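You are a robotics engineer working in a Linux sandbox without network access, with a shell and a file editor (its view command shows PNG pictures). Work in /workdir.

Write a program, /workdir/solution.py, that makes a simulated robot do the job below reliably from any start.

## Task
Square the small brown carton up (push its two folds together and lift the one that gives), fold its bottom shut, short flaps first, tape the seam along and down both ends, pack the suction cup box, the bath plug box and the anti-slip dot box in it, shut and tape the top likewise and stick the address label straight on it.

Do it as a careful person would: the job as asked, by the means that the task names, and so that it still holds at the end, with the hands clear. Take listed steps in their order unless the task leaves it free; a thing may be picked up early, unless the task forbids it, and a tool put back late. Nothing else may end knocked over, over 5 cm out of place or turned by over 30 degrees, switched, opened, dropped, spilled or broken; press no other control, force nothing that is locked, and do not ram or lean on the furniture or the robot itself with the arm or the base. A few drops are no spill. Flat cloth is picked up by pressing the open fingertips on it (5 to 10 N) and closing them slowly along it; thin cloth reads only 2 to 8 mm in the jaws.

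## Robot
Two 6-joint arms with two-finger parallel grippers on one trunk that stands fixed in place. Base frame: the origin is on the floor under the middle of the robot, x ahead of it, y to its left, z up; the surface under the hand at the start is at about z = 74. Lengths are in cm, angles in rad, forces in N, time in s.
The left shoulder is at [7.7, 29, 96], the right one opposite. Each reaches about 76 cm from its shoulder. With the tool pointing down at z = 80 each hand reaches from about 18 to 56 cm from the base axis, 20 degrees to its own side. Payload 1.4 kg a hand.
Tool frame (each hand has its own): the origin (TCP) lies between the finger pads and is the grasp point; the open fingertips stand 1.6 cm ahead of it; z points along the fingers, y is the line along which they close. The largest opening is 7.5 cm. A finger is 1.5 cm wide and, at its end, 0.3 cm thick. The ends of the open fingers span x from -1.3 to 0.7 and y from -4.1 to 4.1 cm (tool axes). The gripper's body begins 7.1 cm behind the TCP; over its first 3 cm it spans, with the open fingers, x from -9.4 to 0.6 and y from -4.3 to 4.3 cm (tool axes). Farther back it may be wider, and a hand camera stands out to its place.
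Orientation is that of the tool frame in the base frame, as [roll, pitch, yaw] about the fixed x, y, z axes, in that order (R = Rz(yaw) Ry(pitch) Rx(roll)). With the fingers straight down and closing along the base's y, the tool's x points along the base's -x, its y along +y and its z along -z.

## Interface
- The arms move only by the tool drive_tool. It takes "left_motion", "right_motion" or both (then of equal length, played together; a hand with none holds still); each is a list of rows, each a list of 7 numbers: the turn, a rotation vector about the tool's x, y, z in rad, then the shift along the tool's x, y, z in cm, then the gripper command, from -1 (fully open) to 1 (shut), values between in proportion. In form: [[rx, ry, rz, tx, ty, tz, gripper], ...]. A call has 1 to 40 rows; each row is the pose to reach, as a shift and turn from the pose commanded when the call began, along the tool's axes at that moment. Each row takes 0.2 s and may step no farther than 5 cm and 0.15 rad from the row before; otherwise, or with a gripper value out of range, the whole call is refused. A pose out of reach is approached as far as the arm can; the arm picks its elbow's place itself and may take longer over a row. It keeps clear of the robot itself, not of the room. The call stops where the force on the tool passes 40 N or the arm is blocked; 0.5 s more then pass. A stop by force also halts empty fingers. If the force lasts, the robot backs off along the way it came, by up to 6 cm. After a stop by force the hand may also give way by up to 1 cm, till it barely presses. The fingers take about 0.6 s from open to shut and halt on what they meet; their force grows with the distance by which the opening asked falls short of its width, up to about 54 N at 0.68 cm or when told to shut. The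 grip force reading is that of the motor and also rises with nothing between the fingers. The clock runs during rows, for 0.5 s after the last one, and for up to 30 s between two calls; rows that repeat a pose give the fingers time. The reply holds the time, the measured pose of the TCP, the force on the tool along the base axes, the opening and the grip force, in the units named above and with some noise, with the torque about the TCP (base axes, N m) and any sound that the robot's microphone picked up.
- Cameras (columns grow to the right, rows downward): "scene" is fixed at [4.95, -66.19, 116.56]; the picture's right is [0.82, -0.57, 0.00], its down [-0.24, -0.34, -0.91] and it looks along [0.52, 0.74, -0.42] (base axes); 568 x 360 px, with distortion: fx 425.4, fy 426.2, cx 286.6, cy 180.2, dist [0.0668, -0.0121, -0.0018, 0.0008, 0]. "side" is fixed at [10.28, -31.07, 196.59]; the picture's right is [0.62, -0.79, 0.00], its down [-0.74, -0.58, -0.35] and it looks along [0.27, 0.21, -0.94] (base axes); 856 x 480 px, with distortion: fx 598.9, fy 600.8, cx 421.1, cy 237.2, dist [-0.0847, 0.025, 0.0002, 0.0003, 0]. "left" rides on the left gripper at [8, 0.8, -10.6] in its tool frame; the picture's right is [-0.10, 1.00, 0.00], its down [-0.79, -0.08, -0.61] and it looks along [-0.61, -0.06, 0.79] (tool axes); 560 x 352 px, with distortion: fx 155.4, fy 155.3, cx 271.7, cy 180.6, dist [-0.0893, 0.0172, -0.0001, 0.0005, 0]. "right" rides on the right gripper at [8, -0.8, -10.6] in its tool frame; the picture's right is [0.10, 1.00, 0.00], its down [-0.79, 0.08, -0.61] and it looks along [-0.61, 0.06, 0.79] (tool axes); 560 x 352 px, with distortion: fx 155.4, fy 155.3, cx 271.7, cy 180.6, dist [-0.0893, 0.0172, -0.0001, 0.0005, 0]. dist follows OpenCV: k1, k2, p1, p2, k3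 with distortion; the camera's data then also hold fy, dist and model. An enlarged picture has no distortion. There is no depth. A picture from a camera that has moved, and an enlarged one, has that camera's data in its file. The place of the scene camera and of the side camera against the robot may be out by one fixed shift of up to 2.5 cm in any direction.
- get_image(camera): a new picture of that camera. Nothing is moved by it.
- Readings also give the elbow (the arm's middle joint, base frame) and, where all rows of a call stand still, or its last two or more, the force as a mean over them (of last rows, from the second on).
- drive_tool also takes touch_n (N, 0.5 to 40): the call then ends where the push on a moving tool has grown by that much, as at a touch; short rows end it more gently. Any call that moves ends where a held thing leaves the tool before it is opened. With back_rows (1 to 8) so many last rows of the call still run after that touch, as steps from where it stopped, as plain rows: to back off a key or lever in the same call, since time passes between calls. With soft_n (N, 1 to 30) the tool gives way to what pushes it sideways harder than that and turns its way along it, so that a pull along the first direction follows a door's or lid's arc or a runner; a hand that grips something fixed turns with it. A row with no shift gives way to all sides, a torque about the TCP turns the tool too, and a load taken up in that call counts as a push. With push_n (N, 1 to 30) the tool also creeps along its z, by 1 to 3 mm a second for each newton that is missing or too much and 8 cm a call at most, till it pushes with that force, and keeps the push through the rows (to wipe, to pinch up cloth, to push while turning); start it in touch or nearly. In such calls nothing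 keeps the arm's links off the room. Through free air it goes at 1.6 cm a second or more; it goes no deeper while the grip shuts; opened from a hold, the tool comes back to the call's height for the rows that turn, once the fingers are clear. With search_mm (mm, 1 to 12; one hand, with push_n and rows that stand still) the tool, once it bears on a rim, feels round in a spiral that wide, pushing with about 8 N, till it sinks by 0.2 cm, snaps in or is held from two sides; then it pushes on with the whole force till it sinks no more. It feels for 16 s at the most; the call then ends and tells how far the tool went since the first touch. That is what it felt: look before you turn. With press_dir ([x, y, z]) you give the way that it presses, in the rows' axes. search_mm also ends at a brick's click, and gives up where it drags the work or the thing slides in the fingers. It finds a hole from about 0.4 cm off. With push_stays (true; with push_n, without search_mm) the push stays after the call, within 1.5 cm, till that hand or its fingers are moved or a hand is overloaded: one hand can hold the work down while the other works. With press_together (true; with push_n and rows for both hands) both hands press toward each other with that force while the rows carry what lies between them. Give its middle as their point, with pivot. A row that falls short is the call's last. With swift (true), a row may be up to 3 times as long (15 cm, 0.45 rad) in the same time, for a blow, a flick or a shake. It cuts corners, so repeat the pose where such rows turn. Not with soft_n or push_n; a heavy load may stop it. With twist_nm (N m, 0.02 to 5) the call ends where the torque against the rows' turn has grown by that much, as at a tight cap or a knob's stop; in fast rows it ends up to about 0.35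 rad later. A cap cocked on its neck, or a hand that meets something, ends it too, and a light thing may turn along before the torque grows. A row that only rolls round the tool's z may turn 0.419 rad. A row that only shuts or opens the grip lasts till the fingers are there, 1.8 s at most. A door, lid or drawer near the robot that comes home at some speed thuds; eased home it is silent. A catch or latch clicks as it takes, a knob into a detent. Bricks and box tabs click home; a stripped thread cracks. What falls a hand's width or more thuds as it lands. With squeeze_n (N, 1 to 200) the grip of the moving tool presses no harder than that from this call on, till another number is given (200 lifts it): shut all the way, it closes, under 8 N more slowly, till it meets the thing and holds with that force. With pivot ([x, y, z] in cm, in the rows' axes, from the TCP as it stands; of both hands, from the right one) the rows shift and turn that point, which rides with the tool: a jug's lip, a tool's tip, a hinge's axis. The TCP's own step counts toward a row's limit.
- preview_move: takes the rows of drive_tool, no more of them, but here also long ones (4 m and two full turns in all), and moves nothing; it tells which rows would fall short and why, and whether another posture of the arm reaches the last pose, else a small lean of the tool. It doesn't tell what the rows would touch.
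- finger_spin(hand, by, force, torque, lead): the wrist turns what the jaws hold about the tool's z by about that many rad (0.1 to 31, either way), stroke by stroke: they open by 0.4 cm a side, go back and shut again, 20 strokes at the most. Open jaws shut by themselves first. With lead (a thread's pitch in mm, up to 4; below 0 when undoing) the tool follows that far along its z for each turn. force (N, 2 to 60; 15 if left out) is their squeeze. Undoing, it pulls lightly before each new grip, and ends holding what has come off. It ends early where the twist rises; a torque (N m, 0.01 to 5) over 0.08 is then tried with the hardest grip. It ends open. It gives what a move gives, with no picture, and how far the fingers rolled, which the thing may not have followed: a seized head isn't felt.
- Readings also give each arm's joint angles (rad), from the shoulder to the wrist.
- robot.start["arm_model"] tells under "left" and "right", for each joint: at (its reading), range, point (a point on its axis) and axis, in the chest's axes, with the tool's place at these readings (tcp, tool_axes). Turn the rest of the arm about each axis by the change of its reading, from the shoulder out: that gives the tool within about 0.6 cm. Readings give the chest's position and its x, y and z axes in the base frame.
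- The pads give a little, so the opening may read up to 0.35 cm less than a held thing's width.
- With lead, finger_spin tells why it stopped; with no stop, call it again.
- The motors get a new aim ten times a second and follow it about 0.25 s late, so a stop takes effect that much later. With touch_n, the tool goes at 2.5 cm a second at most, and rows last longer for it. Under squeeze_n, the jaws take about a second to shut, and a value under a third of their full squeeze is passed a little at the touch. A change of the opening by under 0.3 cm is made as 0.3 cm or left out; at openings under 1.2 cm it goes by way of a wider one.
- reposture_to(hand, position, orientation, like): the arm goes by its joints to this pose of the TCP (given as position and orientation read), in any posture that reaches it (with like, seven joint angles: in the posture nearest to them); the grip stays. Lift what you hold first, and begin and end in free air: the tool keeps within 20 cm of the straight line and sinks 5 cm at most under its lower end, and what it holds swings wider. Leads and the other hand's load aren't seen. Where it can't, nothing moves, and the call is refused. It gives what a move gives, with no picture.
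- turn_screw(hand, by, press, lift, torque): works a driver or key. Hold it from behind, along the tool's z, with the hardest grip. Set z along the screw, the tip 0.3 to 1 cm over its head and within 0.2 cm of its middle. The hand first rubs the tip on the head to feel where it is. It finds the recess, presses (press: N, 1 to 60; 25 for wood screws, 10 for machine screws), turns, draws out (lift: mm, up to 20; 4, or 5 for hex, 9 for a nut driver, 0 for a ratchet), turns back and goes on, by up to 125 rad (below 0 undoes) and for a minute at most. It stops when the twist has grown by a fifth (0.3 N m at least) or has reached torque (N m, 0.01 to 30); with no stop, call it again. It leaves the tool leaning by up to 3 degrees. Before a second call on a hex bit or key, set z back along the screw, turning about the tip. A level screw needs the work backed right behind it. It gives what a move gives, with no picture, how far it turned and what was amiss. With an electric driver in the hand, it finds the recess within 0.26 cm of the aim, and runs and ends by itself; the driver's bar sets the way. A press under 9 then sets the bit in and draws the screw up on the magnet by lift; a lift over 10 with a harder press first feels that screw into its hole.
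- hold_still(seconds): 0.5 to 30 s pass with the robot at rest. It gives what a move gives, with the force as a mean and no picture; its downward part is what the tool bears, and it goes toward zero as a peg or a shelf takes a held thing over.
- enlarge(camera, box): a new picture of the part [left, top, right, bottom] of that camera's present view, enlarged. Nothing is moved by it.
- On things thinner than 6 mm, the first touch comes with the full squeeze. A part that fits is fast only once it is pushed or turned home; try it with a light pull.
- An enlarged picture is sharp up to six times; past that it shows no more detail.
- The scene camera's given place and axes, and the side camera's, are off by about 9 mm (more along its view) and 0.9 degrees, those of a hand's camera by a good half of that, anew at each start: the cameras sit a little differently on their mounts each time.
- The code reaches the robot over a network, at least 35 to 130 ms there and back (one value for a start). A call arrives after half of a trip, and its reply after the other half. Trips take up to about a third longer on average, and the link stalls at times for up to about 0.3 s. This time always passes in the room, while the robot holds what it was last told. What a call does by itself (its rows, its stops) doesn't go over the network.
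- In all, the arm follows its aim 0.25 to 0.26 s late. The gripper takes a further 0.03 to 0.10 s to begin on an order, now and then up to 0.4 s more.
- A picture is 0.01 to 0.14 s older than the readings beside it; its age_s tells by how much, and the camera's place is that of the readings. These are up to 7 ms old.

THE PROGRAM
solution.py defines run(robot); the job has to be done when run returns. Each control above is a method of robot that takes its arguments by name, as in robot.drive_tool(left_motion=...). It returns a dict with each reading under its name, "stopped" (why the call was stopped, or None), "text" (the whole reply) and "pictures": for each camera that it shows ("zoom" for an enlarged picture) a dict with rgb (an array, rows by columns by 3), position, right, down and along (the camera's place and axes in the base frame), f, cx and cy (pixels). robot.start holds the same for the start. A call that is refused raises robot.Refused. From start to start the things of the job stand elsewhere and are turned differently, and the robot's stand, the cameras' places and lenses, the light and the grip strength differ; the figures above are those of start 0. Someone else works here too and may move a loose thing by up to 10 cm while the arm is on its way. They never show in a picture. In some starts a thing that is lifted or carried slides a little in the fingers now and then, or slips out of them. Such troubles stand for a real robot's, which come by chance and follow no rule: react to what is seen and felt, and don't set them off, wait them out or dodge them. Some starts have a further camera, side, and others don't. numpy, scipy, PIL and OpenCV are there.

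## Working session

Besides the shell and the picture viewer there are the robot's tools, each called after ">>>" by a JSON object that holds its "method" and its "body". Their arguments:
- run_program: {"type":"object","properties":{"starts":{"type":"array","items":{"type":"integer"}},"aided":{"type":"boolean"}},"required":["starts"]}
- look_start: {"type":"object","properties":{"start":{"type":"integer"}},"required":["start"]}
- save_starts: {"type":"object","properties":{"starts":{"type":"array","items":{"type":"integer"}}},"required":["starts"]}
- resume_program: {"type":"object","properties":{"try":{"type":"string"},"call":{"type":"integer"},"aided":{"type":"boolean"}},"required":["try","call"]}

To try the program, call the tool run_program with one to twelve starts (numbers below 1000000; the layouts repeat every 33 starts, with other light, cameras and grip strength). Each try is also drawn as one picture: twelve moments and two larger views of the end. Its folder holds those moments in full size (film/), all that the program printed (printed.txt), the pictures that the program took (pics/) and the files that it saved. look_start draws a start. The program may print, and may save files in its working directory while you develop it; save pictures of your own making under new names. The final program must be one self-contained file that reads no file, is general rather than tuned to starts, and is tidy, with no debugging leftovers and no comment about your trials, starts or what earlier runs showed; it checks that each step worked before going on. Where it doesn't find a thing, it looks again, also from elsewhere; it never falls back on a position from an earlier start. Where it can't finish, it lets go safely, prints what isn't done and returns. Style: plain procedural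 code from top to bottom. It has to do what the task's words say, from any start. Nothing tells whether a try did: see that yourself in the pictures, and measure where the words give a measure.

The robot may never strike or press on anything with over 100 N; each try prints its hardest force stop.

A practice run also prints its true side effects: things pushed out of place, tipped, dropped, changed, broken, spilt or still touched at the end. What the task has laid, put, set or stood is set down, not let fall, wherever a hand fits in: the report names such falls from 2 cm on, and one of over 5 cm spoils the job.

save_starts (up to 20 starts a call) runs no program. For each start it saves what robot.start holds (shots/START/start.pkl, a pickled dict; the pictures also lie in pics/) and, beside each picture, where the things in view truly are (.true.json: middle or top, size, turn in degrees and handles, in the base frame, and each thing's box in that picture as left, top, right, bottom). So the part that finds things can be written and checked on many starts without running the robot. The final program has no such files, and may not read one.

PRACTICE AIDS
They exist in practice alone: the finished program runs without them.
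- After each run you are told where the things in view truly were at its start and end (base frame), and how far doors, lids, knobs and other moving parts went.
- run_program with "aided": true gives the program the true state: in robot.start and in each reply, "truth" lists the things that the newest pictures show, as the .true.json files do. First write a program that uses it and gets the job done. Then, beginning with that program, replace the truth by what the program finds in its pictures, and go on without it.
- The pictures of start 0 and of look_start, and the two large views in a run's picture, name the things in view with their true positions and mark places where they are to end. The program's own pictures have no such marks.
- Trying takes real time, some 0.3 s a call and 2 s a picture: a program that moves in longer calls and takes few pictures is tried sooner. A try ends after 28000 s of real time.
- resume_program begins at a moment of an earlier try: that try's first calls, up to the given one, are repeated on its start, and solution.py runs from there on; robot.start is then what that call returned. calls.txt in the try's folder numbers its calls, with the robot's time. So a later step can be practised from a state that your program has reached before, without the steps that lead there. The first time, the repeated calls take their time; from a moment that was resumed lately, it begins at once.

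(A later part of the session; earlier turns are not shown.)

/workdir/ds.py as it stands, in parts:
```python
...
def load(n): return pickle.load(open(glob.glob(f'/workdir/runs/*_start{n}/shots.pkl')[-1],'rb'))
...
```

```bash
cd /workdir; d=$(ls -d runs/* | tail -1); echo $d; cut -c1-170 $d/log.txt | head -90
```

```text
runs/093_start394
! straight out right
!! recover the left hand finds no free way
#112 see carton [35.4 -2.4] [37. 88. -1.  3. 60. 78. -0.] err [-0.1 -0.1] [ -1   1  -2   4 -78  -1] s86 n243 d0.07 [79, 32]
  recovered wall 87 |   0  -1 138  79 | [35.4 -2.3 86.7] yaw 38 tip 0
#112 t255  L p[27.4  3.5 85.2] e[-0.8  0.7 -0.4] a2.6 F[ 1  0 -1] g7.5 R p[ 30.1 -32.9  98.7] e[ 0.1  0.1 -0.3] a0.2 F[ 3 -1  0] g7.5
! ==== 2 fold the short bottom flaps t255 ck s2 call 112
#112 see carton [35.4 -2.4] [37. 88. -1.  3. 60. 79. -0.] err [-0.1 -0.1] [ -1   1  -2   4 -78   0] s86 n242 d0.07
! places 20 [42. -8. 46.] 4.0 [ 42. -10.  40.] 4.0
! pinch 5.7 left [0, 0, -30, 1] 0 [42. -6. 52.]
! straight out left
#119 see carton [23.7 -9.2] [77. 85.  1. 12. 61. 79. -0.] err [-2.2 -2.2] [ 86  -2   2  12 -37   0] s17 n264 d0.30
#121 see carton [23.7 -7. ] [-9. 88. 12. -8. 61. 82. -0.] err [-2.1 -0. ] [  0   1  13  -7 -37   3] s38 n305 d0.13
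#123 see carton [23.1 -6.9] [ -7.  85.   9. -16.  57.  89.  -0.] err [-2.7  0.1] [  2  -2  10 -15 -41  10] s32 n399 d0.14 [30, 32]
   wall 87 |  -1  -0  98  79 | [25.8 -7.  85.3] yaw -8 tip 17
!! posture is off 0.29
#125 see carton [23.7 -6.6] [ -9.  90.  -2.   3.  60.  79. -90.] s34 n566 d0.11 [26, 33]
   wall 87 |  -1  -0  98  79 | [25.8 -7.  85.3] yaw -8 tip 17
!! posture is off 0.30
#127 see carton [23.7 -6.6] [ -9.  90.  -2.   3.  60.  79. -90.] s33 n635 d0.11 [16, 31]
!! FAILED fold the short bottom flaps the carton is not to be seen
   wall 87 |  -1  -0  98  79 | [25.6 -7.  85.3] yaw -7 tip 18
!! posture is off 0.30
#138 see carton [23.5 -6.9] [ -7.  91.  -4.   3.  60.  79. -90.] s29 n308 d0.12 [19, 26]
#140 see carton [23.3 -7.1] [ -7.  89.  12. -10.  72.  79.  -0.] err [-2.3 -0.1] [  0   2  14 -10 -26   0] s35 n369 d0.13 [33, 29]
   wall 87 |  -1  -0  98  79 | [25.6 -7.  85.3] yaw -6 tip 18
!! posture is off 0.31
#142 see carton [23.7 -6.6] [ -6.  91.  -6.   3.  60.  79. -90.] s38 n473 d0.10 [24, 36]
   wall 87 |  -1  -0  98  79 | [25.6 -7.  85.3] yaw -6 tip 18
!! posture is off 0.31
#144 see carton [23.7 -6.8] [ -7.  91.  -6.   3.  60.  79. -90.] s36 n543 d0.10 [21, 34]
   wall 87 |  -1  -0  98  79 | [25.6 -7.1 85.2] yaw -6 tip 18
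!! posture is off 0.31
#146 see carton [23.7 -6.7] [ -7.  91.  -6.   3.  60.  79. -90.] s35 n644 d0.10 [23, 34]
!! recover the carton is not to be seen
   wall 87 |  -1  -0  98  79 | [25.5 -7.1 85.2] yaw -6 tip 18
!! posture is off 0.95
#151 see carton [23.9 -7.4] [71. 90.  0.  9. 62. 80. -0.] s27 n342 d0.22
   wall 87 |  -1  -0  98  79 | [25.5 -7.1 85.2] yaw -6 tip 18
!! posture is off 0.95
#153 see carton [24.  -7.2] [ 71.  90. -16.  11.  62.  79.  -0.] s25 n425 d0.18
   wall 87 |  -1  -0  98  79 | [25.5 -7.1 85.2] yaw -6 tip 18
!! posture is off 0.32
#155 see carton [23.6 -6.9] [ -6.  89.  -4.   3.  60.  79. -90.] s32 n492 d0.12 [26, 30]
   wall 87 |  -1  -0  98  79 | [25.5 -7.1 85.2] yaw -5 tip 18
!! posture is off 0.95
#157 see carton [23.6 -6.4] [-8. 83. 14. -6. 55. 81. -0.] s31 n490 d0.11 [29, 32]
   wall 87 |  -1  -0  98  79 | [25.4 -7.1 85.2] yaw -5 tip 19
!! posture is off 0.95
#159 see carton [23.6 -6.4] [-7. 82. 15.  0. 58. 81. -0.] s32 n545 d0.11 [30, 31]
!! FAILED fold the short bottom flaps the carton is not to be seen
   wall 87 |  -1  -0  98  79 | [25.3 -7.1 85.1] yaw -4 tip 20
!! posture is off 0.34
#170 see carton [23.2 -7.1] [ -5.  91.  -4.   3.  60.  79. -90.] s30 n309 d0.15 [19, 27]
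   wall 87 |  -1  -0  98  79 | [25.2 -7.1 85.1] yaw -4 tip 20
!! posture is off 0.94
#172 see carton [22.9 -6.9] [-4. 86. 15.  1. 66. 83. -0.] s34 n364 d0.11 [31, 29]
   wall 87 |  -1  -0  98  79 | [25.2 -7.2 85.1] yaw -3 tip 20
!! posture is off 0.34
#174 see carton [23.5 -7.1] [ -3.  93.  -8.   3.  60.  79. -90.] s37 n462 d0.12 [31, 35]
   wall 87 |  -1  -0  98  79 | [25.2 -7.2 85.1] yaw -3 tip 20
!! posture is off 0.34
#176 see carton [23.5 -7.1] [ -4.  91.  -8.   3.  60.  79. -90.] s35 n538 d0.11 [25, 33]
   wall 87 |  -1  -0  98  79 | [25.1 -7.2 85.1] yaw -3 tip 20
!! posture is off 0.35
#178 see carton [23.6 -7.1] [ -4.  91.  -9.   3.  60.  79. -90.] s37 n654 d0.10 [21, 35]
!! recover the carton is not to be seen
   wall 87 |  -1  -0  98  79 | [25.1 -7.2 85. ] yaw -3 tip 21
!! posture is off 0.94
#183 see carton [23.9 -7.2] [69. 92.  1. 11. 65. 79. -0.] s26 n338 d0.19
   wall 87 |  -1  -0  98  79 | [25.  -7.2 85. ] yaw -2 tip 21
!! posture is off 0.93
#185 see carton [23.4 -6.2] [72. 85. -6.  5. 65. 81. -0.] s23 n420 d0.22
   wall 87 |  -1  -0  98  79 | [25.  -7.2 85. ] yaw -2 tip 21
!! posture is off 0.94
#187 see carton [22.4 -7.5] [-2. 89. 17.  6. 69. 79. -0.] s33 n393 d0.15 [31, 33]
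   wall 87 |  -1  -0  98  79 | [25.  -7.2 85. ] yaw -2 tip 21
!! posture is off 0.93
#189 see carton [22.6 -7.5] [-3. 90. 16.  1. 69. 79. -0.] s32 n480 d0.11 [31, 29]
   wall 87 |  -1  -0  98  79 | [24.9 -7.2 84.9] yaw -1 tip 21
!! posture is off 0.93
#191 see carton [22.7 -7.4] [-3. 90. 18.  0. 66. 78. -0.] s35 n550 d0.11 [33, 28]
!! FAILED fold the short bottom flaps the carton is not to be seen
   wall 87 |  -1  -0  98  79 | [24.8 -7.2 84.9] yaw -0 tip 22
!! posture is off 0.37
#202 see carton [23.  -7.2] [ -2.  92.  -6.   3.  60.  79. -90.] s28 n297 d0.15 [17, 26]
   wall 87 |  -1  -0  98  79 | [24.8 -7.2 84.9] yaw -0 tip 22
!! posture is off 0.93
#204 see carton [22.2 -6.9] [-1. 86. 19.  1. 64. 82. -0.] s30 n348 d0.12 [28, 28]
   wall 87 |  -1  -0  98  79 | [24.8 -7.2 84.9] yaw -0 tip 22
!! posture is off 0.37
```

```bash
cd /workdir && python - <<'E'
import pickle,numpy as np
np.set_printoptions(precision=1,suppress=True,linewidth=200)
R=pickle.load(open('runs/093_start394/rec.pkl','rb'))
for n,name,kw,r,aim in R:
    if n<=120 and name!='get_image':
        T={t['name'].replace('small brown carton ',''):t for t in r.get('truth',())}
        print(n,name,round(r['time'],1),'L',np.array(r['left_position']),np.array(r['left_orientation']),'| R',np.array(r['right_position']),r['stopped'],T.get('inside',{}).get('top'),T.get('left bottom flap',{}).get('now'))
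E
sed -n '/^def withdraw/,/^def park/p' src/20_clear.py
```

```text
103 drive_tool 239.9 L [28.3  2.8 84.9] [-3.1  0.1 -2.8] | R [ 44.4 -14.8  89. ] None [38.5, -3.8, 91.1] 163.3
104 drive_tool 242.7 L [27.8  3.2 85. ] [ 3.1  0.1 -2.8] | R [ 45.3 -16.7  96. ] None [35.7, -2.6, 91.1] 138.2
105 reposture_to 243.6 L [27.8  3.2 85. ] [ 3.1  0.1 -2.8] | R [ 45.  -16.7  95.9] None [35.7, -2.6, 91.1] 138.2
106 drive_tool 246.1 L [27.8  3.1 85. ] [ 3.1  0.1 -2.8] | R [ 30.5 -32.8  98.9] None [35.7, -2.6, 91.1] 138.2
107 drive_tool 247.6 L [27.6  3.2 85.2] [ 3.1  0.  -2.8] | R [ 30.4 -32.8  98.9] None [35.5, -2.4, 91.1] 137.3
108 drive_tool 255.1 L [27.4  3.4 85.2] [ 3.1  0.  -2.8] | R [ 30.4 -32.8  98.9] None [35.3, -2.1, 91.1] 137.8
113 drive_tool 281.7 L [26.6  3.8 93.6] [ 3.1  0.  -2.8] | R [ 30.4 -32.8  98.9] None None 119.8
114 reposture_to 282.7 L [27.2  3.2 94.3] [ 3.1  0.  -2.8] | R [ 30.4 -32.8  98.9] None None 119.9
115 drive_tool 286.8 L [ 40.6   3.5 101.1] [3.1 0.5 2.2] | R [ 30.4 -32.8  98.9] None [24.6, -6.6, 89.7] 98.0
120 drive_tool 294.1 L [ 18.4  -2.3 103.3] [2.4 0.3 1.9] | R [ 30.4 -32.8  98.9] None [24.6, -6.6, 89.6] 98.0
def withdraw(robot, hand):
    """Take a hand a short way off from what it is near, with its fingers as they are."""
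    blocks, partner, gap = room(), standing(other(hand)), S["gap"][hand]
    start = within_limits(reached(hand, S["pose"][hand]))
    steps = np.random.default_rng(0).normal(0, 1, (1000, 6)) * np.linspace(0, 0.3, 1000)[:, None] * vec(0.5, 0.7, 1, 1, 0.6, 0.3)

    def worth(q):
        B = balls_at(hand, q, gap, S["load"].get(hand))
        return min(3.0, spare_room(B, blocks, partner).min()) + B[0, 2] / 20 - np.abs((q - start) * vec(3, 2, 1.5, 1, 1.5, 1)).sum() / 2

    goal = next((q for q in sorted(within_limits(start + steps), key=worth, reverse=True) if free_way(hand, start, q, [start], gap, blocks, 1.5)), start)
    relaxed = S["aim"][hand] if hand in S["held"] else S["pose"][hand]
    if distances(balls_at(hand, goal, gap)[:FINGERS], blocks).min() < 0.3 and hand not in S["held"]:  # fingers that are hemmed in come out straight
        log("! straight out", hand)  #DEV
        move(robot, hand, relaxed, *[T for back in range(1, 10) for T in [relaxed @ frame(None, (0, 0, -back))] if slack(hand, T) > 0])
    else:
        drive(robot, {hand: line(S["aim"][hand], relaxed) + joint_path(hand, relaxed, arm_chain(hand, goal)[0], 2.0, 0.1)})


def travel(robot, hand, goal, grip=None):
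    """Take a hand to a pose through free air."""
    gap = S["gap"][hand] if grip is None else max(S["gap"][hand], (1 - grip) * 3.75)
    for wanted in (2.5, 0.8, 0.7):
        if wanted < 0.8:
            withdraw(robot, hand)
        way = route(hand, S["aim"][hand], goal, gap, room(), wanted)
        if way:
            poses = [S["aim"][hand]] + [arm_chain(hand, q)[0] for q in way[1:]]
            renew_command(robot, hand)
            reply = drive(robot, {hand: [T for A, B in zip(poses, poses[1:]) for T in joint_path(hand, A, B)]}, None if grip is None else {hand: grip})
            if apart(S["aim"][hand], poses[-1])[0] < 3.5:
                return
            if reply["stopped"]:
                raise Failed("the %s hand was stopped on its way" % hand)
    raise Failed("the %s hand finds no free way" % hand)


def park(robot, hand, keep_from):
```

```bash
cd /workdir && ls && wc -l src/*.py && diff old/src_ctx20/20_clear.py src/20_clear.py
```

```text
a.py
b.py
c.py
calib.py
ckl.py
dev.py
dry.py
ds.py
dump.py
e1.py
ed.py
exp
f.py
fitk.py
k1.py
k10.py
k11.py
k12.py
k13.py
k14.py
k15.py
k16.py
k17.py
k18.py
k19.py
k1b.py
k2.py
k20.py
k21.py
k22.py
k23.py
k24.py
k25.py
k26.py
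k27.py
k28.py
k29.py
k3.py
k30.py
k31.py
k32.py
k33.py
k34.py
k35.py
k36.py
k37.py
k38.py
k39.py
k4.py
k40.py
k41.py
k42.py
k43.py
k44.py
k45.py
k46.py
k47.py
k48.py
k49.py
k5.py
k50.py
k51.py
k52.py
k53.py
k54.py
k55.py
k56.py
k57.py
k58.py
k59.py
k6.py
k60.py
k61.py
k62.py
k63.py
k64.py
k65.py
k66.py
k67.py
k68.py
k69.py
k7.py
k70.py
k8.py
k9.py
l.py
lab.py
lay.py
lk.py
m.py
old
pics
plan.py
q.py
r.py
rg.py
runs
see.py
shots
solution.py
src
start0
sweep13.txt
top.py
v
vis.py
   352 src/00_base.py
   122 src/10_carton.py
   212 src/20_clear.py
   322 src/30_sight.py
   233 src/35_survey.py
   231 src/37_hold.py
   197 src/38_square.py
   186 src/40_fold.py
   197 src/50_turn.py
   245 src/60_tape.py
   122 src/65_pack.py
   133 src/70_label.py
   142 src/80_job.py
     4 src/99_main.py
  2698 total
168c168,172
<     drive(robot, {hand: line(S["aim"][hand], relaxed) + joint_path(hand, relaxed, arm_chain(hand, goal)[0], 2.0, 0.1)})
---
>     if distances(balls_at(hand, goal, gap)[:FINGERS], blocks).min() < 0.3 and hand not in S["held"]:  # fingers that are hemmed in come out straight
>         log("! straight out", hand)  #DEV
>         move(robot, hand, relaxed, *[T for back in range(1, 10) for T in [relaxed @ frame(None, (0, 0, -back))] if slack(hand, T) > 0])
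>     else:
>         drive(robot, {hand: line(S["aim"][hand], relaxed) + joint_path(hand, relaxed, arm_chain(hand, goal)[0], 2.0, 0.1)})
```

```bash
cd /workdir && cat src/20_clear.py
```

```text
# ---------------------------------------------------------------- keeping clear
# A hand and its arm are a set of balls (x, y, z, radius); the things of the room are blocks (pose, half sizes).

FINGER_BALLS = np.repeat([  # y is counted outward from the pad
    (-0.4, 0.1, 1.35, 0.25), (0.35, 0.1, 1.35, 0.25), (0.2, 0.3, -1.0, 0.4), (-2.0, 0.25, -0.5, 0.4),
    (-3.7, 0.45, -2.6, 0.5), (-0.1, 0.7, -3.3, 0.7), (-5.5, 0.7, -4.0, 0.7), (-8.5, 0.9, -5.3, 0.9),
    (-0.5, 1.1, -5.4, 1.1), (-3.5, 1.1, -5.2, 1.1)], 2, axis=0)
FINGER_SIDES = np.tile((1, -1), len(FINGER_BALLS) // 2)
BODY_BALLS = np.array([(x, y, -8.5, 2.0) for x in (-1.3, -4.4, -7.5) for y in (-2.4, 0, 2.4)]
                      + [(-4.4, 0, z, 3.1) for z in (-11.5, -14, -16.5, -19)]
                      + [(0.5, 0, -11.7, 1.0), (3, 0, -11.7, 1.0), (5.5, 0, -11.7, 1.0), (8.4, 0, -11.4, 2.3)])
LINK_BALLS = np.array([(0, 0, 0.5, 0.5, 0, 3.6), (0, 0, 0.4, 0.2, 0.4, 3.0)]  # shares of the arm's five points, and radius
                      + [(0, 0, 0, 0.6, 0.4, 3.1), (0, 0, 0, 0.3, 0.7, 3.1), (0, 0, -0.2, 0.33, 0.87, 1.6)]
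                      + [(0, 1 - t, t, 0, 0, 4.0 if t else 6.0) for t in np.linspace(0, 1, 7)] + [(0.2, 0.8, 0, 0, 0, 5.8), (0.4, 0.6, 0, 0, 0, 4.4)])
TIPS, FINGERS = 8, len(FINGER_BALLS)  # so many of a hand's first balls are its fingertips and its fingers
SLAB = block(frame(None, (0, 0, 82.9)), (32.8, 87, 6.6))  # the arms stand on it
ROBOT_BLOCKS = [SLAB] + [block(frame(None, middle), size) for middle, size in (  # the column, the mast and its head, the shoulders
    ((0, 0, 60), (22, 22, 40)), ((-8, 0, 120), (10, 10, 70)), ((-4, 0, 160), (24, 26, 40)), ((6, 30, 93.5), (13, 11, 16)), ((6, -30, 93.5), (13, 11, 16)))]


def packed(blocks):
    return np.array([b[0][:3, :3] for b in blocks]), np.array([b[0][:3, 3] for b in blocks]), np.array([b[1] for b in blocks])


def room(*left_out, more=()):
    """All that a hand must keep clear of, but for the named things; blocks without a colour stand in for a thing of many parts."""
    things = [parts_of(name) for name in S["things"] if name not in left_out]
    return packed([*ROBOT_BLOCKS, *more] + [part for parts in things for part in [part for part in parts if not part[2]] or parts])


def fixtures(*left_out):
    """The room without the things that can be moved out of the way."""
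    return room("carton", *GOODS.keys() - S["stuck"], *left_out)


def cubes(B):
    """Blocks round those balls that are near the table."""
    return [block(frame(None, ball[:3]), [2 * ball[3]] * 3) for ball in B if ball[2] - ball[3] < TABLE + 5]


def balls_at(hand, q, gap, load=None, skew=None):
    T, points = arm_chain(hand, q, skew)
    own = np.vstack([FINGER_BALLS, BODY_BALLS] + ([] if load is None else [load]))
    own[:FINGERS, 1] = (own[:FINGERS, 1] + gap / 2) * FINGER_SIDES
    own[:, :3] = at(T, own[:, :3])
    return np.vstack([own, np.column_stack([LINK_BALLS[:, :5] @ np.array(points), LINK_BALLS[:, 5]])])


def balls(hand, T, gap=0.0, load=None):
    """Balls of a hand, its load and its arm in the base frame."""
    return balls_at(hand, reached(hand, T), gap, load)


def distances(B, blocks):
    """Distance of each ball from the nearest of the packed blocks."""
    R, p, half = blocks
    d = np.abs(R.transpose(0, 2, 1) @ (B[:, :3].T - p[:, :, None])) - half[:, :, None]
    return (np.sqrt((np.maximum(d, 0) ** 2).sum(axis=1)) + np.minimum(d.max(axis=1), 0)).min(axis=0) - B[:, 3]


def between(A, B):
    """Least distance between two sets of balls."""
    return float((np.linalg.norm(A[:, None, :3] - B[None, :, :3], axis=2) - A[:, None, 3] - B[None, :, 3]).min())


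def margin(hand, T, far, near=None, gap=0.0, touching=TIPS, load=None):
    """Room to spare at a pose in cm, where 0.1 rad to a joint's limit counts as 1 cm. The first balls may touch `near`."""
    spare = 10 * slack(hand, T)
    if spare < 0:
        return spare - 2
    if T[0, 3] < 28:  # the robot keeps a hand off its body by its readings, and as if the fingers were open
        spare = min(spare, distances(balls_at(hand, reached(hand, T), 7.5, skew=AS_READ), packed(ROBOT_BLOCKS)).min() - 0.3)
    B = balls(hand, T, gap, load)
    spare = min(spare, distances(B, far).min())
    return spare if near is None else min(spare, distances(B[touching:], near).min())


def leanings(most, rolls=range(0, 360, 30)):
    """Orientations of a tool that points down, leaning by up to `most` degrees."""
    found = []
    for lean in range(0, most + 1, 15):
        for way in range(0, 360, 30 if lean else 360):
            tilt = turn((cos(way), sin(way), 0), lean)
            found += [tilt @ tool((0, 0, 0), -UP, (cos(roll), sin(roll), 0))[:3, :3] for roll in rolls]
    return found


def tip_at(point, R, local=TIP):
    return frame(R, point - R @ local)


def other(hand):
    return HANDS[1 - HANDS.index(hand)]


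def standing(hand):
    """Balls of a hand where it is now."""
    return balls(hand, S["pose"][hand], S["gap"][hand], S["load"].get(hand))


def spare_room(B, blocks, partner):
    """Distance of each ball from the blocks and from the other arm's balls."""
    apart_from = (np.linalg.norm(B[:, None, :3] - partner[None, :, :3], axis=2) - partner[:, 3]).min(axis=1) - B[:, 3] - 1
    return np.minimum(distances(B, blocks), apart_from)


def free_way(hand, a, b, ends, gap, blocks, wanted):
    """Whether the straight way between two sets of joint angles keeps clear; less is asked near the tight `ends`."""
    load, partner = S["load"].get(hand), standing(other(hand))
    marks = [(B, spare_room(B, blocks, partner)) for B in (balls_at(hand, q, gap, load) for q in ends)]
    count = int(np.abs((b - a) * vec(50, 50, 40, 25, 20, 12)).sum() / 2.0) + 1
    for i in sorted(range(1, count + 1), key=lambda i: -(i & -i)):
        B = balls_at(hand, a + (b - a) * i / count, gap, load)
        need = np.min([had - 0.3 + wanted / 20 * np.linalg.norm(B[:, :3] - M[:, :3], axis=1) for M, had in marks], axis=0)
        if (spare_room(B, blocks, partner) < np.minimum(need, wanted)).any():
            return False
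    return True


def within_limits(q, spare=0.02):
    return np.clip(q, JOINT_LOW + spare, JOINT_HIGH - spare)


def route(hand, start, goal, gap, blocks, wanted):
    """Joint angles on a free way from one pose to another, if there is one: straight, or else from two random trees."""
    ends = [within_limits(reached(hand, T)) for T in (start, goal)]
    if free_way(hand, *ends, ends, gap, blocks, wanted):
        return ends
    dice = np.random.default_rng(0)
    trees = [[(q, None)] for q in ends]
    low, high = within_limits(vec(-1.6, -0.6, 0.6, -9, -1.3, -9), 0.08), within_limits(vec(1.6, 1.5, 2.7, 9, 1.3, 9), 0.08)
    for step in range(1200):
        tree, facing = trees[step % 2], trees[1 - step % 2]
        aim = dice.uniform(low, high) if step % 3 == 0 else np.clip(tree[dice.integers(len(tree))][0] + dice.normal(0, 0.3, 6), low, high)
        node = min(tree, key=lambda n: np.abs(n[0] - aim).sum())
        q = node[0] + (aim - node[0]) * min(1.0, dice.uniform(0.1, 0.5) / (np.abs(aim - node[0]).max() + 1e-9))
        if not free_way(hand, node[0], q, ends, gap, blocks, wanted):
            continue
        tree.append((q, node))
        meeting = min(facing, key=lambda n: np.abs(n[0] - q).sum())
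        if free_way(hand, q, meeting[0], ends, gap, blocks, wanted):
            halves = [[], []]
            for half, node in zip(halves, (tree[-1], meeting)):
                while node:
                    half.append(node[0])
                    node = node[1]
            way = halves[step % 2][::-1] + halves[1 - step % 2]
            kept = [0]
            while kept[-1] < len(way) - 1:
                i = kept[-1]
                kept.append(next(j for j in range(len(way) - 1, i, -1) if j == i + 1 or free_way(hand, way[i], way[j], ends, gap, blocks, wanted)))
            return [way[i] for i in kept]
    return None


def withdraw(robot, hand):
    """Take a hand a short way off from what it is near, with its fingers as they are."""
    blocks, partner, gap = room(), standing(other(hand)), S["gap"][hand]
    start = within_limits(reached(hand, S["pose"][hand]))
    steps = np.random.default_rng(0).normal(0, 1, (1000, 6)) * np.linspace(0, 0.3, 1000)[:, None] * vec(0.5, 0.7, 1, 1, 0.6, 0.3)

    def worth(q):
        B = balls_at(hand, q, gap, S["load"].get(hand))
        return min(3.0, spare_room(B, blocks, partner).min()) + B[0, 2] / 20 - np.abs((q - start) * vec(3, 2, 1.5, 1, 1.5, 1)).sum() / 2

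    goal = next((q for q in sorted(within_limits(start + steps), key=worth, reverse=True) if free_way(hand, start, q, [start], gap, blocks, 1.5)), start)
    relaxed = S["aim"][hand] if hand in S["held"] else S["pose"][hand]
    if distances(balls_at(hand, goal, gap)[:FINGERS], blocks).min() < 0.3 and hand not in S["held"]:  # fingers that are hemmed in come out straight
        log("! straight out", hand)  #DEV
        move(robot, hand, relaxed, *[T for back in range(1, 10) for T in [relaxed @ frame(None, (0, 0, -back))] if slack(hand, T) > 0])
    else:
        drive(robot, {hand: line(S["aim"][hand], relaxed) + joint_path(hand, relaxed, arm_chain(hand, goal)[0], 2.0, 0.1)})


def travel(robot, hand, goal, grip=None):
    """Take a hand to a pose through free air."""
    gap = S["gap"][hand] if grip is None else max(S["gap"][hand], (1 - grip) * 3.75)
    for wanted in (2.5, 0.8, 0.7):
        if wanted < 0.8:
            withdraw(robot, hand)
        way = route(hand, S["aim"][hand], goal, gap, room(), wanted)
        if way:
            poses = [S["aim"][hand]] + [arm_chain(hand, q)[0] for q in way[1:]]
            renew_command(robot, hand)
            reply = drive(robot, {hand: [T for A, B in zip(poses, poses[1:]) for T in joint_path(hand, A, B)]}, None if grip is None else {hand: grip})
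            if apart(S["aim"][hand], poses[-1])[0] < 3.5:
                return
            if reply["stopped"]:
                raise Failed("the %s hand was stopped on its way" % hand)
    raise Failed("the %s hand finds no free way" % hand)


def park(robot, hand, keep_from):
    """Take a hand out of the way of some balls."""
    side, blocks, load = np.sign(ARM_BASE[hand][1]), room(), S["load"].get(hand)
    poses = [tool((x, side * y, z), -UP, (-1, 0, 0)) for z in (99, 104) for y in (33, 27, 40) for x in (30, 25, 20)]
    poses = [T for T in poses if slack(hand, T) > 0.1]
    travel(robot, hand, max(poses, key=lambda T: min(3.0, distances(balls(hand, T, 7.5, load), blocks).min()) + min(15, between(balls(hand, T, 7.5, load), keep_from)) / 5))


def make_way(robot, hand, *poses):
    """Park the other hand if it stands near where this one is to go."""
    B = np.vstack([balls(hand, T, 7.5, S["load"].get(hand)) for T in poses])
    if between(B, standing(other(hand))) < 9:
        park(robot, other(hand), B)


def travel_both(robot, goals, grips):
    order = sorted(HANDS, key=lambda hand: -between(balls(hand, goals[hand], 7.5), standing(other(hand))))
    make_way(robot, order[0], goals[order[0]])
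    for hand in order:
        travel(robot, hand, goals[hand], grips[hand])
```

```bash
cd /workdir && export OMP_NUM_THREADS=1 && cp old/src_ctx20/20_clear.py src/20_clear.py && cp -r src old/src_ctx21 && cat src/40_fold.py src/80_job.py && (time python plan.py 0 2>&1 | tail -15)
```

```text
# ---------------------------------------------------------------- folding the flaps

CREASED = 33  # a long flap that has been pressed shut springs back no farther than this


def on_flap(C, theta, side, angle, along=0.0, off=0.3):
    """A point on a flap's outer face and the way to push it shut."""
    hinge, axis, out, normal, _ = flap(side, theta, angle)
    radius = np.interp(angle, (40, 90, 130), (6.2, 5.0, 5.9))
    return at(C, hinge + out * radius + normal * off + axis * along), -C[:3, :3] @ normal


def sides_for(C, theta, sides):
    """Which hand takes which of two opposite flaps."""
    return dict(zip(HANDS, sorted(sides, key=lambda side: -at(C, wall(side, theta)[0]) @ vec(0.2, 1, 0))))


def push_flaps(robot, pose, angles, forces, most_force=16.0, most_lag=2.2):
    """Fold two flaps toward each other; `pose` gives a hand's pose, its touching point and the way to push at an angle.

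    Each hand's force is tuned on the way to what its flap needs. Gives the angle where a hand was blocked, or else the last one."""
    aside = dict.fromkeys(HANDS, 0.0)
    for angle in angles:
        wanted, share = {hand: pose(hand, angle) for hand in HANDS}, np.interp(angle, (0, 20, 90), (0, 0.8, 1))
        for _ in range(4):
            pushing = [[bearing(hand, T, way * forces[hand] * share + aside[hand], point)] for hand, (T, point, way) in wanted.items()]
            if move_both(robot, *pushing, cm=1.2)["stopped"]:
                return angle - 1
            short_by = []
            for hand, (T, point, way) in wanted.items():
                miss = at(T, point) - at(S["pose"][hand], point)
                lag = miss @ unit(way)
                forces[hand] = float(np.clip(forces[hand] + 2.0 * lag, 2.0, most_force))
                aside[hand] = np.clip(0.7 * aside[hand] + 2.0 * (miss - lag * unit(way)), -4, 4)
                short_by.append(np.linalg.norm(miss - min(lag, 0) * unit(way)))
            flap_state(robot, angle, short_by, forces)  #DEV
            if max(short_by) < 1.0:
                break
        if max(short_by) > most_lag:
            return angle - 1
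    return angles[-1]


def short_flap_pose(C, theta, side, hold, angle, off=0.3):
    """The open hand folds a short flap with its inner finger; the outer one ends outside the wall."""
    along, sign, splay, lean_high, lean_low = hold
    point, way = on_flap(C, theta, side, angle, along, off)
    _, axis, normal, _, _ = wall(side, theta)
    axis, normal = C[:3, :3] @ axis, C[:3, :3] @ normal
    lean = np.interp(angle, (45, 90), (lean_high, lean_low))
    z = -UP * cos(lean) - sign * axis * sin(lean) - normal * sin(splay)
    T = tool(point, z, cross(normal, z) * np.sign(cross(normal, z) @ axis) * sign)
    finger = vec(0, -3.9 * np.sign(T[:3, 1] @ normal), 1.6)
    return tip_at(point, T[:3, :3], finger), finger, way


def plan_short_flaps(C, theta):
    """The hold of each hand with the most room to spare, and that room."""
    who, far, best = sides_for(C, theta, (LEFT, RIGHT)), fixtures(), (-9.0, None)
    angles = (0, 45, 90, 130)
    near = [packed(carton_blocks(C, theta, (0, 0, a, a))) for a in angles]
    for along in (-3.5, 3.5):
        found = {}
        for hand, side in who.items():
            options = []
            for sign in (1, -1):
                for splay in (0, 12):
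                    def spare(lean, keys):
                        return min(margin(hand, short_flap_pose(C, theta, side, (along, sign, splay, lean, lean), angles[k], 2.5 if k == 0 else 0.8)[0],
                                          far, near[k], 7.5, FINGERS) for k in keys)
                    high = max((min(spare(lean, (0, 1)), 1.5) - abs(lean) / 100, lean) for lean in range(-40, 41, 10))
                    low = max((min(spare(lean, (2, 3)), 1.5) - abs(lean) / 100, lean) for lean in range(-20, 21, 5))
                    options.append((min(high[0], low[0]) - splay / 100, (along, sign, splay, high[1], low[1])))
            found[hand] = max(options)
        worth = min(worth for worth, _ in found.values())
        if worth > best[0]:
            best = worth, {hand: hold for hand, (_, hold) in found.items()}
    return best


def fold_short_flaps(robot):
    """Fold both short flaps in and squeeze each against its wall, so that they stay down."""
    who = sides_for(*carton(), (LEFT, RIGHT))
    worth, holds = plan_short_flaps(*carton())
    log("! short", float(worth), *holds.values())  #DEV

    def pose(hand, angle, off=0.3):
        return short_flap_pose(*carton(), who[hand], holds[hand], angle, off)

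    def back_off(*stops):
        move_both(robot, *[[pose(hand, *stop)[0] for stop in stops] for hand in HANDS], cm=1.5)

    travel_both(robot, {hand: pose(hand, 0, 2.5)[0] for hand in HANDS}, dict.fromkeys(HANDS, OPEN))
    confirm(robot, "carton")
    forces, upright = dict.fromkeys(HANDS, 5.5), numbers_of("carton")[SHORT_FLAPS].max() < 25
    if push_flaps(robot, pose, (15, 30), forces) < 30:
        back_off((5,), (0, 2.5))
        spread_long_flaps(robot)
        raise Failed("the short flaps did not give")
    for tries_left in (2, 1, 0):
        if push_flaps(robot, pose, (45, 60, 75), forces) < 75 or upright and min(forces.values()) < 2.5:
            raise Failed("the fingers missed the short flaps")
        before, upright, numbers_of("carton")[SHORT_FLAPS] = {hand: pose(hand, 75)[0] for hand in HANDS}, False, 65
        look(robot, "carton", [carton_but(THETA, 88)], free=())  # a skewed carton shifts as the flaps square it
        if not tries_left or max(abs((pose(hand, 75)[0] - T)[:3, 3] @ carton()[0][:3, 1]) for hand, T in before.items()) < 1:
            break
        log("! reseat", *[(pose(hand, 75)[0] - T)[:3, 3] @ carton()[0][:3, 1] for hand, T in before.items()])  #DEV
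        back_off((60, 1.5), (35, 2))
    if push_flaps(robot, pose, (90, 110, 130), forces, 8.0, 1.4) < 130:
        back_off((90, 1), (60, 1.5), (35, 2))
        raise Failed("something blocks the short flaps")
    pressed = {hand: bearing(hand, pose(hand, 130)[0], -UP * 3) for hand in HANDS}
    drive(robot, {hand: line(S["aim"][hand], pressed[hand], least=8) for hand in HANDS}, dict.fromkeys(HANDS, gap_command(2.3 if S["lower flaps"] else 1.7)), squeeze_n=30)
    wait(robot, 4)
    carton_state(robot, "pinched"); state(robot)  #DEV
    drive(robot, {hand: [pose(hand, 130)[0]] * 3 for hand in HANDS}, dict.fromkeys(HANDS, OPEN), squeeze_n=200)
    back_off((110,), (90,), (70,), (50,))
    numbers_of("carton")[SHORT_FLAPS] = 90


def palm_pose(C, theta, side, hold, angle, off=0.3):
    """The open hand leans away from a flap: its upper fingertip folds the flap, its lower one passes down outside the wall."""
    sign, splay, lean = hold
    point, way = on_flap(C, theta, side, angle, 0, off)
    axis, normal = (C[:3, :3] @ v for v in wall(side, theta)[1:3])
    y = sign * (normal * cos(splay) - UP * sin(splay))
    z = -(UP * cos(splay) + normal * sin(splay)) * cos(lean) + axis * sin(lean)
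    finger = vec(0, -3.9 * sign, 1.6)
    return tool(point, z, cross(y, z), finger), finger, way


def plan_long_flaps(C, theta):
    """The hold of each hand with the most room to spare, and that room."""
    who, far, found = sides_for(C, theta, (FAR, NEAR)), fixtures(), {}
    stages = [(angle, off, packed(carton_blocks(C, theta, (angle, angle, 90, 90)))) for angle, off in ((0, 2.8), (45, 0.3), (90, 0))]
    for hand, side in who.items():
        options = []
        for hold in product((1, -1), (30, 35, 40, 45, 50), range(-60, 61, 10)):
            spare = min(margin(hand, palm_pose(C, theta, side, hold, angle, off)[0], far, near, 7.5) for angle, off, near in stages)
            if spare > -1:
                T, finger, _ = palm_pose(C, theta, side, hold, 90)
                spare = min(spare, margin(hand, bearing(hand, T, -UP * 10, finger), far, None, 7.5) - 0.5)
            options.append((min(spare, 1.5) - abs(hold[2]) / 150 + (hold[1] - 50) / 30, hold))
        found[hand] = max(options)
    return min(worth for worth, _ in found.values()), {hand: hold for hand, (_, hold) in found.items()}


def spread_long_flaps(robot):
    """Bend both long flaps outward; one that leans in stands between the short flaps and blocks them."""
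    who, holds = sides_for(*carton(), (FAR, NEAR)), plan_long_flaps(*carton())[1]

    def pose(hand, angle, off=-1.2, height=-0.5):
        T, finger, way = palm_pose(*carton(), who[hand], holds[hand], -angle, off)
        return shifted(T, UP * height), finger, -way

    travel_both(robot, {hand: pose(hand, 0, -3, 3.5)[0] for hand in HANDS}, dict.fromkeys(HANDS, OPEN))
    confirm(robot, "carton")
    move_both(robot, *[[pose(hand, 0, -3)[0]] for hand in HANDS], cm=1.0)
    push_flaps(robot, pose, (8, 20, 32), dict.fromkeys(HANDS, 5.0), 10.0)
    move_both(robot, *[[pose(hand, 0, -3, height)[0] for height in (0, 3.5)] for hand in HANDS], cm=1.0)
    carton_state(robot, "spread")  #DEV


def fold_long_flaps(robot):
    """Crease both long flaps shut; they spring half open again. A hand whose flap is creased already backs the carton up."""
    who = sides_for(*carton(), (FAR, NEAR))
    worth, holds = plan_long_flaps(*carton())
    log("! long", float(worth), *holds.values())  #DEV

    def pose(hand, angle, off=0.3):
        return palm_pose(*carton(), who[hand], holds[hand], angle, off)

    def pushing(hand, angle):
        T, finger, way = pose(hand, angle)
        return (T, finger, way) if numbers_of("carton")[FLAPS][who[hand]] < CREASED else (pose(hand, 92)[0], finger, way * vec(1, 1, 0) - UP)

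    travel_both(robot, {hand: pose(hand, 0, 2.8)[0] for hand in HANDS}, dict.fromkeys(HANDS, OPEN))
    confirm(robot, "carton")
    last = push_flaps(robot, pushing, (10, 22, 35, 48, 60, 72, 84, 94, 96), dict.fromkeys(HANDS, 7.0))
    wait(robot, 3)
    carton_state(robot, "pressed")  #DEV
    move_both(robot, *[[pose(hand, min(angle, last), off)[0] for angle, off in ((90, 0.3), (65, 0.6), (35, 1), (0, 1))] for hand in HANDS], cm=1.0)
    numbers_of("carton")[LONG_FLAPS] = last / 2
    look(robot, "carton", [carton_but(LONG_FLAPS, angles) for angles in ((45, 10), (10, 45), (10, 10))])
    if last < 70 or numbers_of("carton")[LONG_FLAPS].min() < CREASED:
        raise Failed("the long flaps do not stay half shut")
# ---------------------------------------------------------------- the job
# Each kind of work on the standing carton has a function that tells how much room there is to spare for it.

BEST_PLACE = vec(42, -8, 46)  # x, y and turn of a standing carton that both arms reach most easily


def short_flap_room(C, theta):
    return plan_short_flaps(C, theta)[0] + 0.3


def closing_room(C, theta):
    spare = taping_room(C, theta)
    return spare if spare < 0 else min(spare, plan_long_flaps(C, theta)[0] + 0.3)


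def packing_room(C, _):
    return plan_stowing(C)[0]


PACKING_NEEDS = [packing_room, short_flap_room, closing_room]


def work_places(needs):
    """The best few places for the standing carton, with a liking each that grows with the count of coming needs met."""
    theta, others, found = np.clip(carton()[1], 86, 110), fixtures("table"), []
    places = [vec(*place) for place in product(range(32, 57, 2), range(-22, 29, 2), range(4, 71, 6))]
    places.sort(key=lambda place: np.linalg.norm((place - BEST_PLACE) / vec(1, 1.5, 3)))
    for count in range(len(needs), 0, -1):
        fitting = []
        for place in places:
            if len(fitting) < 10 and over_table(place) > 8.5 and all(np.abs((place - known) / vec(1, 1, 3)).sum() > 3 for known, liking in fitting if liking > 2 * count - 1.4):
                C = resting(place, STANDING, theta)
                spare = min(1.0, (over_table(place) - 8) / 3, (carton_clearance(C, theta, others) - 1) / 2)
                for need in needs[:count][::-1]:
                    spare = min(spare, need(C, theta)) if spare > 0.1 else 0
                fitting += [(place, 2 * (count - 1 + spare))] * int(spare > 0.1)
        found += fitting
    log("! places", len(found), *["%s %.1f" % f for f in sorted(found, key=lambda pair: -pair[1])[:2]])  #DEV
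    return sorted(found, key=lambda pair: -pair[1])


def make_workable(robot, needs):
    """Stand the carton where the first of its coming needs is met, and if possible the others."""
    look(robot, "carton")
    for least in (0, -0.2, -0.3, -0.3):
        C, theta = carton()
        if C[2, 2] > 0.5 and over_table(C[:3, 3]) > 6 and needs[0](C, theta) > least:
            return
        places = work_places(needs)
        if not places:
            raise Failed("there is no place for the carton")
        (slide_carton if C[2, 2] > 0.5 and numbers_of("carton")[LONG_FLAPS].max() > CREASED else carry_by_flap)(robot, places)
    raise Failed("the carton does not stand within reach")


def shut_short_flaps(robot):
    make_workable(robot, [short_flap_room, closing_room])
    fold_short_flaps(robot)


def shut_long_flaps(robot):
    make_workable(robot, [closing_room])
    fold_long_flaps(robot)


def tape(robot):
    if "right" not in S["held"]:
        if numbers_of("carton")[LONG_FLAPS].min() < CREASED:
            shut_long_flaps(robot)
        make_workable(robot, [taping_room])
        fetch_gun(robot)
    tape_seam(robot)


def lay_down(robot):
    """Lay the carton on its side once its bottom is taped."""
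    if not S["lower flaps"]:
        S["lower flaps"], numbers_of("carton")[THETA:] = 90, (180 - carton()[1], 0, 0, 0, 0, UPSIDE_DOWN)
    look(robot, "carton")
    if carton()[0][2, 2] < -0.5:
        topple_carton(robot, work_places(PACKING_NEEDS))
    if carton()[0][2, 2] < -0.5:
        raise Failed("the carton fell back")


def clear_hands(robot):
    for hand in HANDS:
        free_hand(robot, hand)


def steps():
    """The job's steps: what each does, its function and that function's arguments."""
    def shutting(end):
        return [("fold the short %s flaps" % end, shut_short_flaps), ("fold the long %s flaps" % end, shut_long_flaps), ("tape the %s" % end, tape)]

    return [("find the things", survey), ("square the carton up", square_up), *shutting("bottom"), ("turn the carton over", lay_down),
            *[("pack the %s" % name, pack_box, name) for name in PACKING], *shutting("top"),
            ("put the tape gun back", return_gun), ("take the label", take_label), ("stick the label on", stick_label), ("take the hands clear", clear_hands)]


def free_hand(robot, hand):
    if hand in S["held"] and lost(hand):
        release(robot, hand, 7.5)
    withdraw(robot, hand)
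    if hand in S["held"]:
        set_down(robot, hand, S["held"][hand]["numbers"])
    park(robot, hand, standing(other(hand)))


def relax(robot):
    """Stop the empty hands pressing on anything, both at once."""
    move_both(robot, *[[S["aim" if hand in S["held"] else "pose"][hand]] for hand in HANDS])


def recover(robot):
    """Get the hands empty and clear after a step went wrong, and see how that left the carton."""
    for action in (lambda: relax(robot), lambda: free_hand(robot, "right"), lambda: free_hand(robot, "left"), lambda: look(robot, "carton", carton_guesses())):
        try:
            action()
        except Exception as trouble:
            print("Could not get clear: %s." % trouble)
            log("!! recover", told(trouble))  #DEV


def carry_out(robot, todo):
    """Do the steps in turn, each with a few tries; gives those that are left."""
    for done, (title, step, *arguments) in enumerate(todo):
        begin_step(robot, title)  #DEV
        for count in range(6):
            if count % 3 == 0:
                S["stuck"].clear()
            try:
                glance(robot)
                step(robot, *arguments)
                break
            except Exception as trouble:
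                print("Could not %s: %s." % (title, trouble))
                log("!! FAILED", title, told(trouble))  #DEV
                recover(robot)
        else:
            return todo[done:]
    return []
0 STOP t94 cpu 11 pinch 1 pass 0 gun 0
 !! FAILED fold the short bottom flaps Traceback (most recent call last):
 File "all", line 2706, in carry_out
 File "all", line 2630, in shut_short_flaps
 File "all", line 1788, in fold_short_flaps
real	0m11.291s
user	0m11.105s
sys	0m0.090s
```

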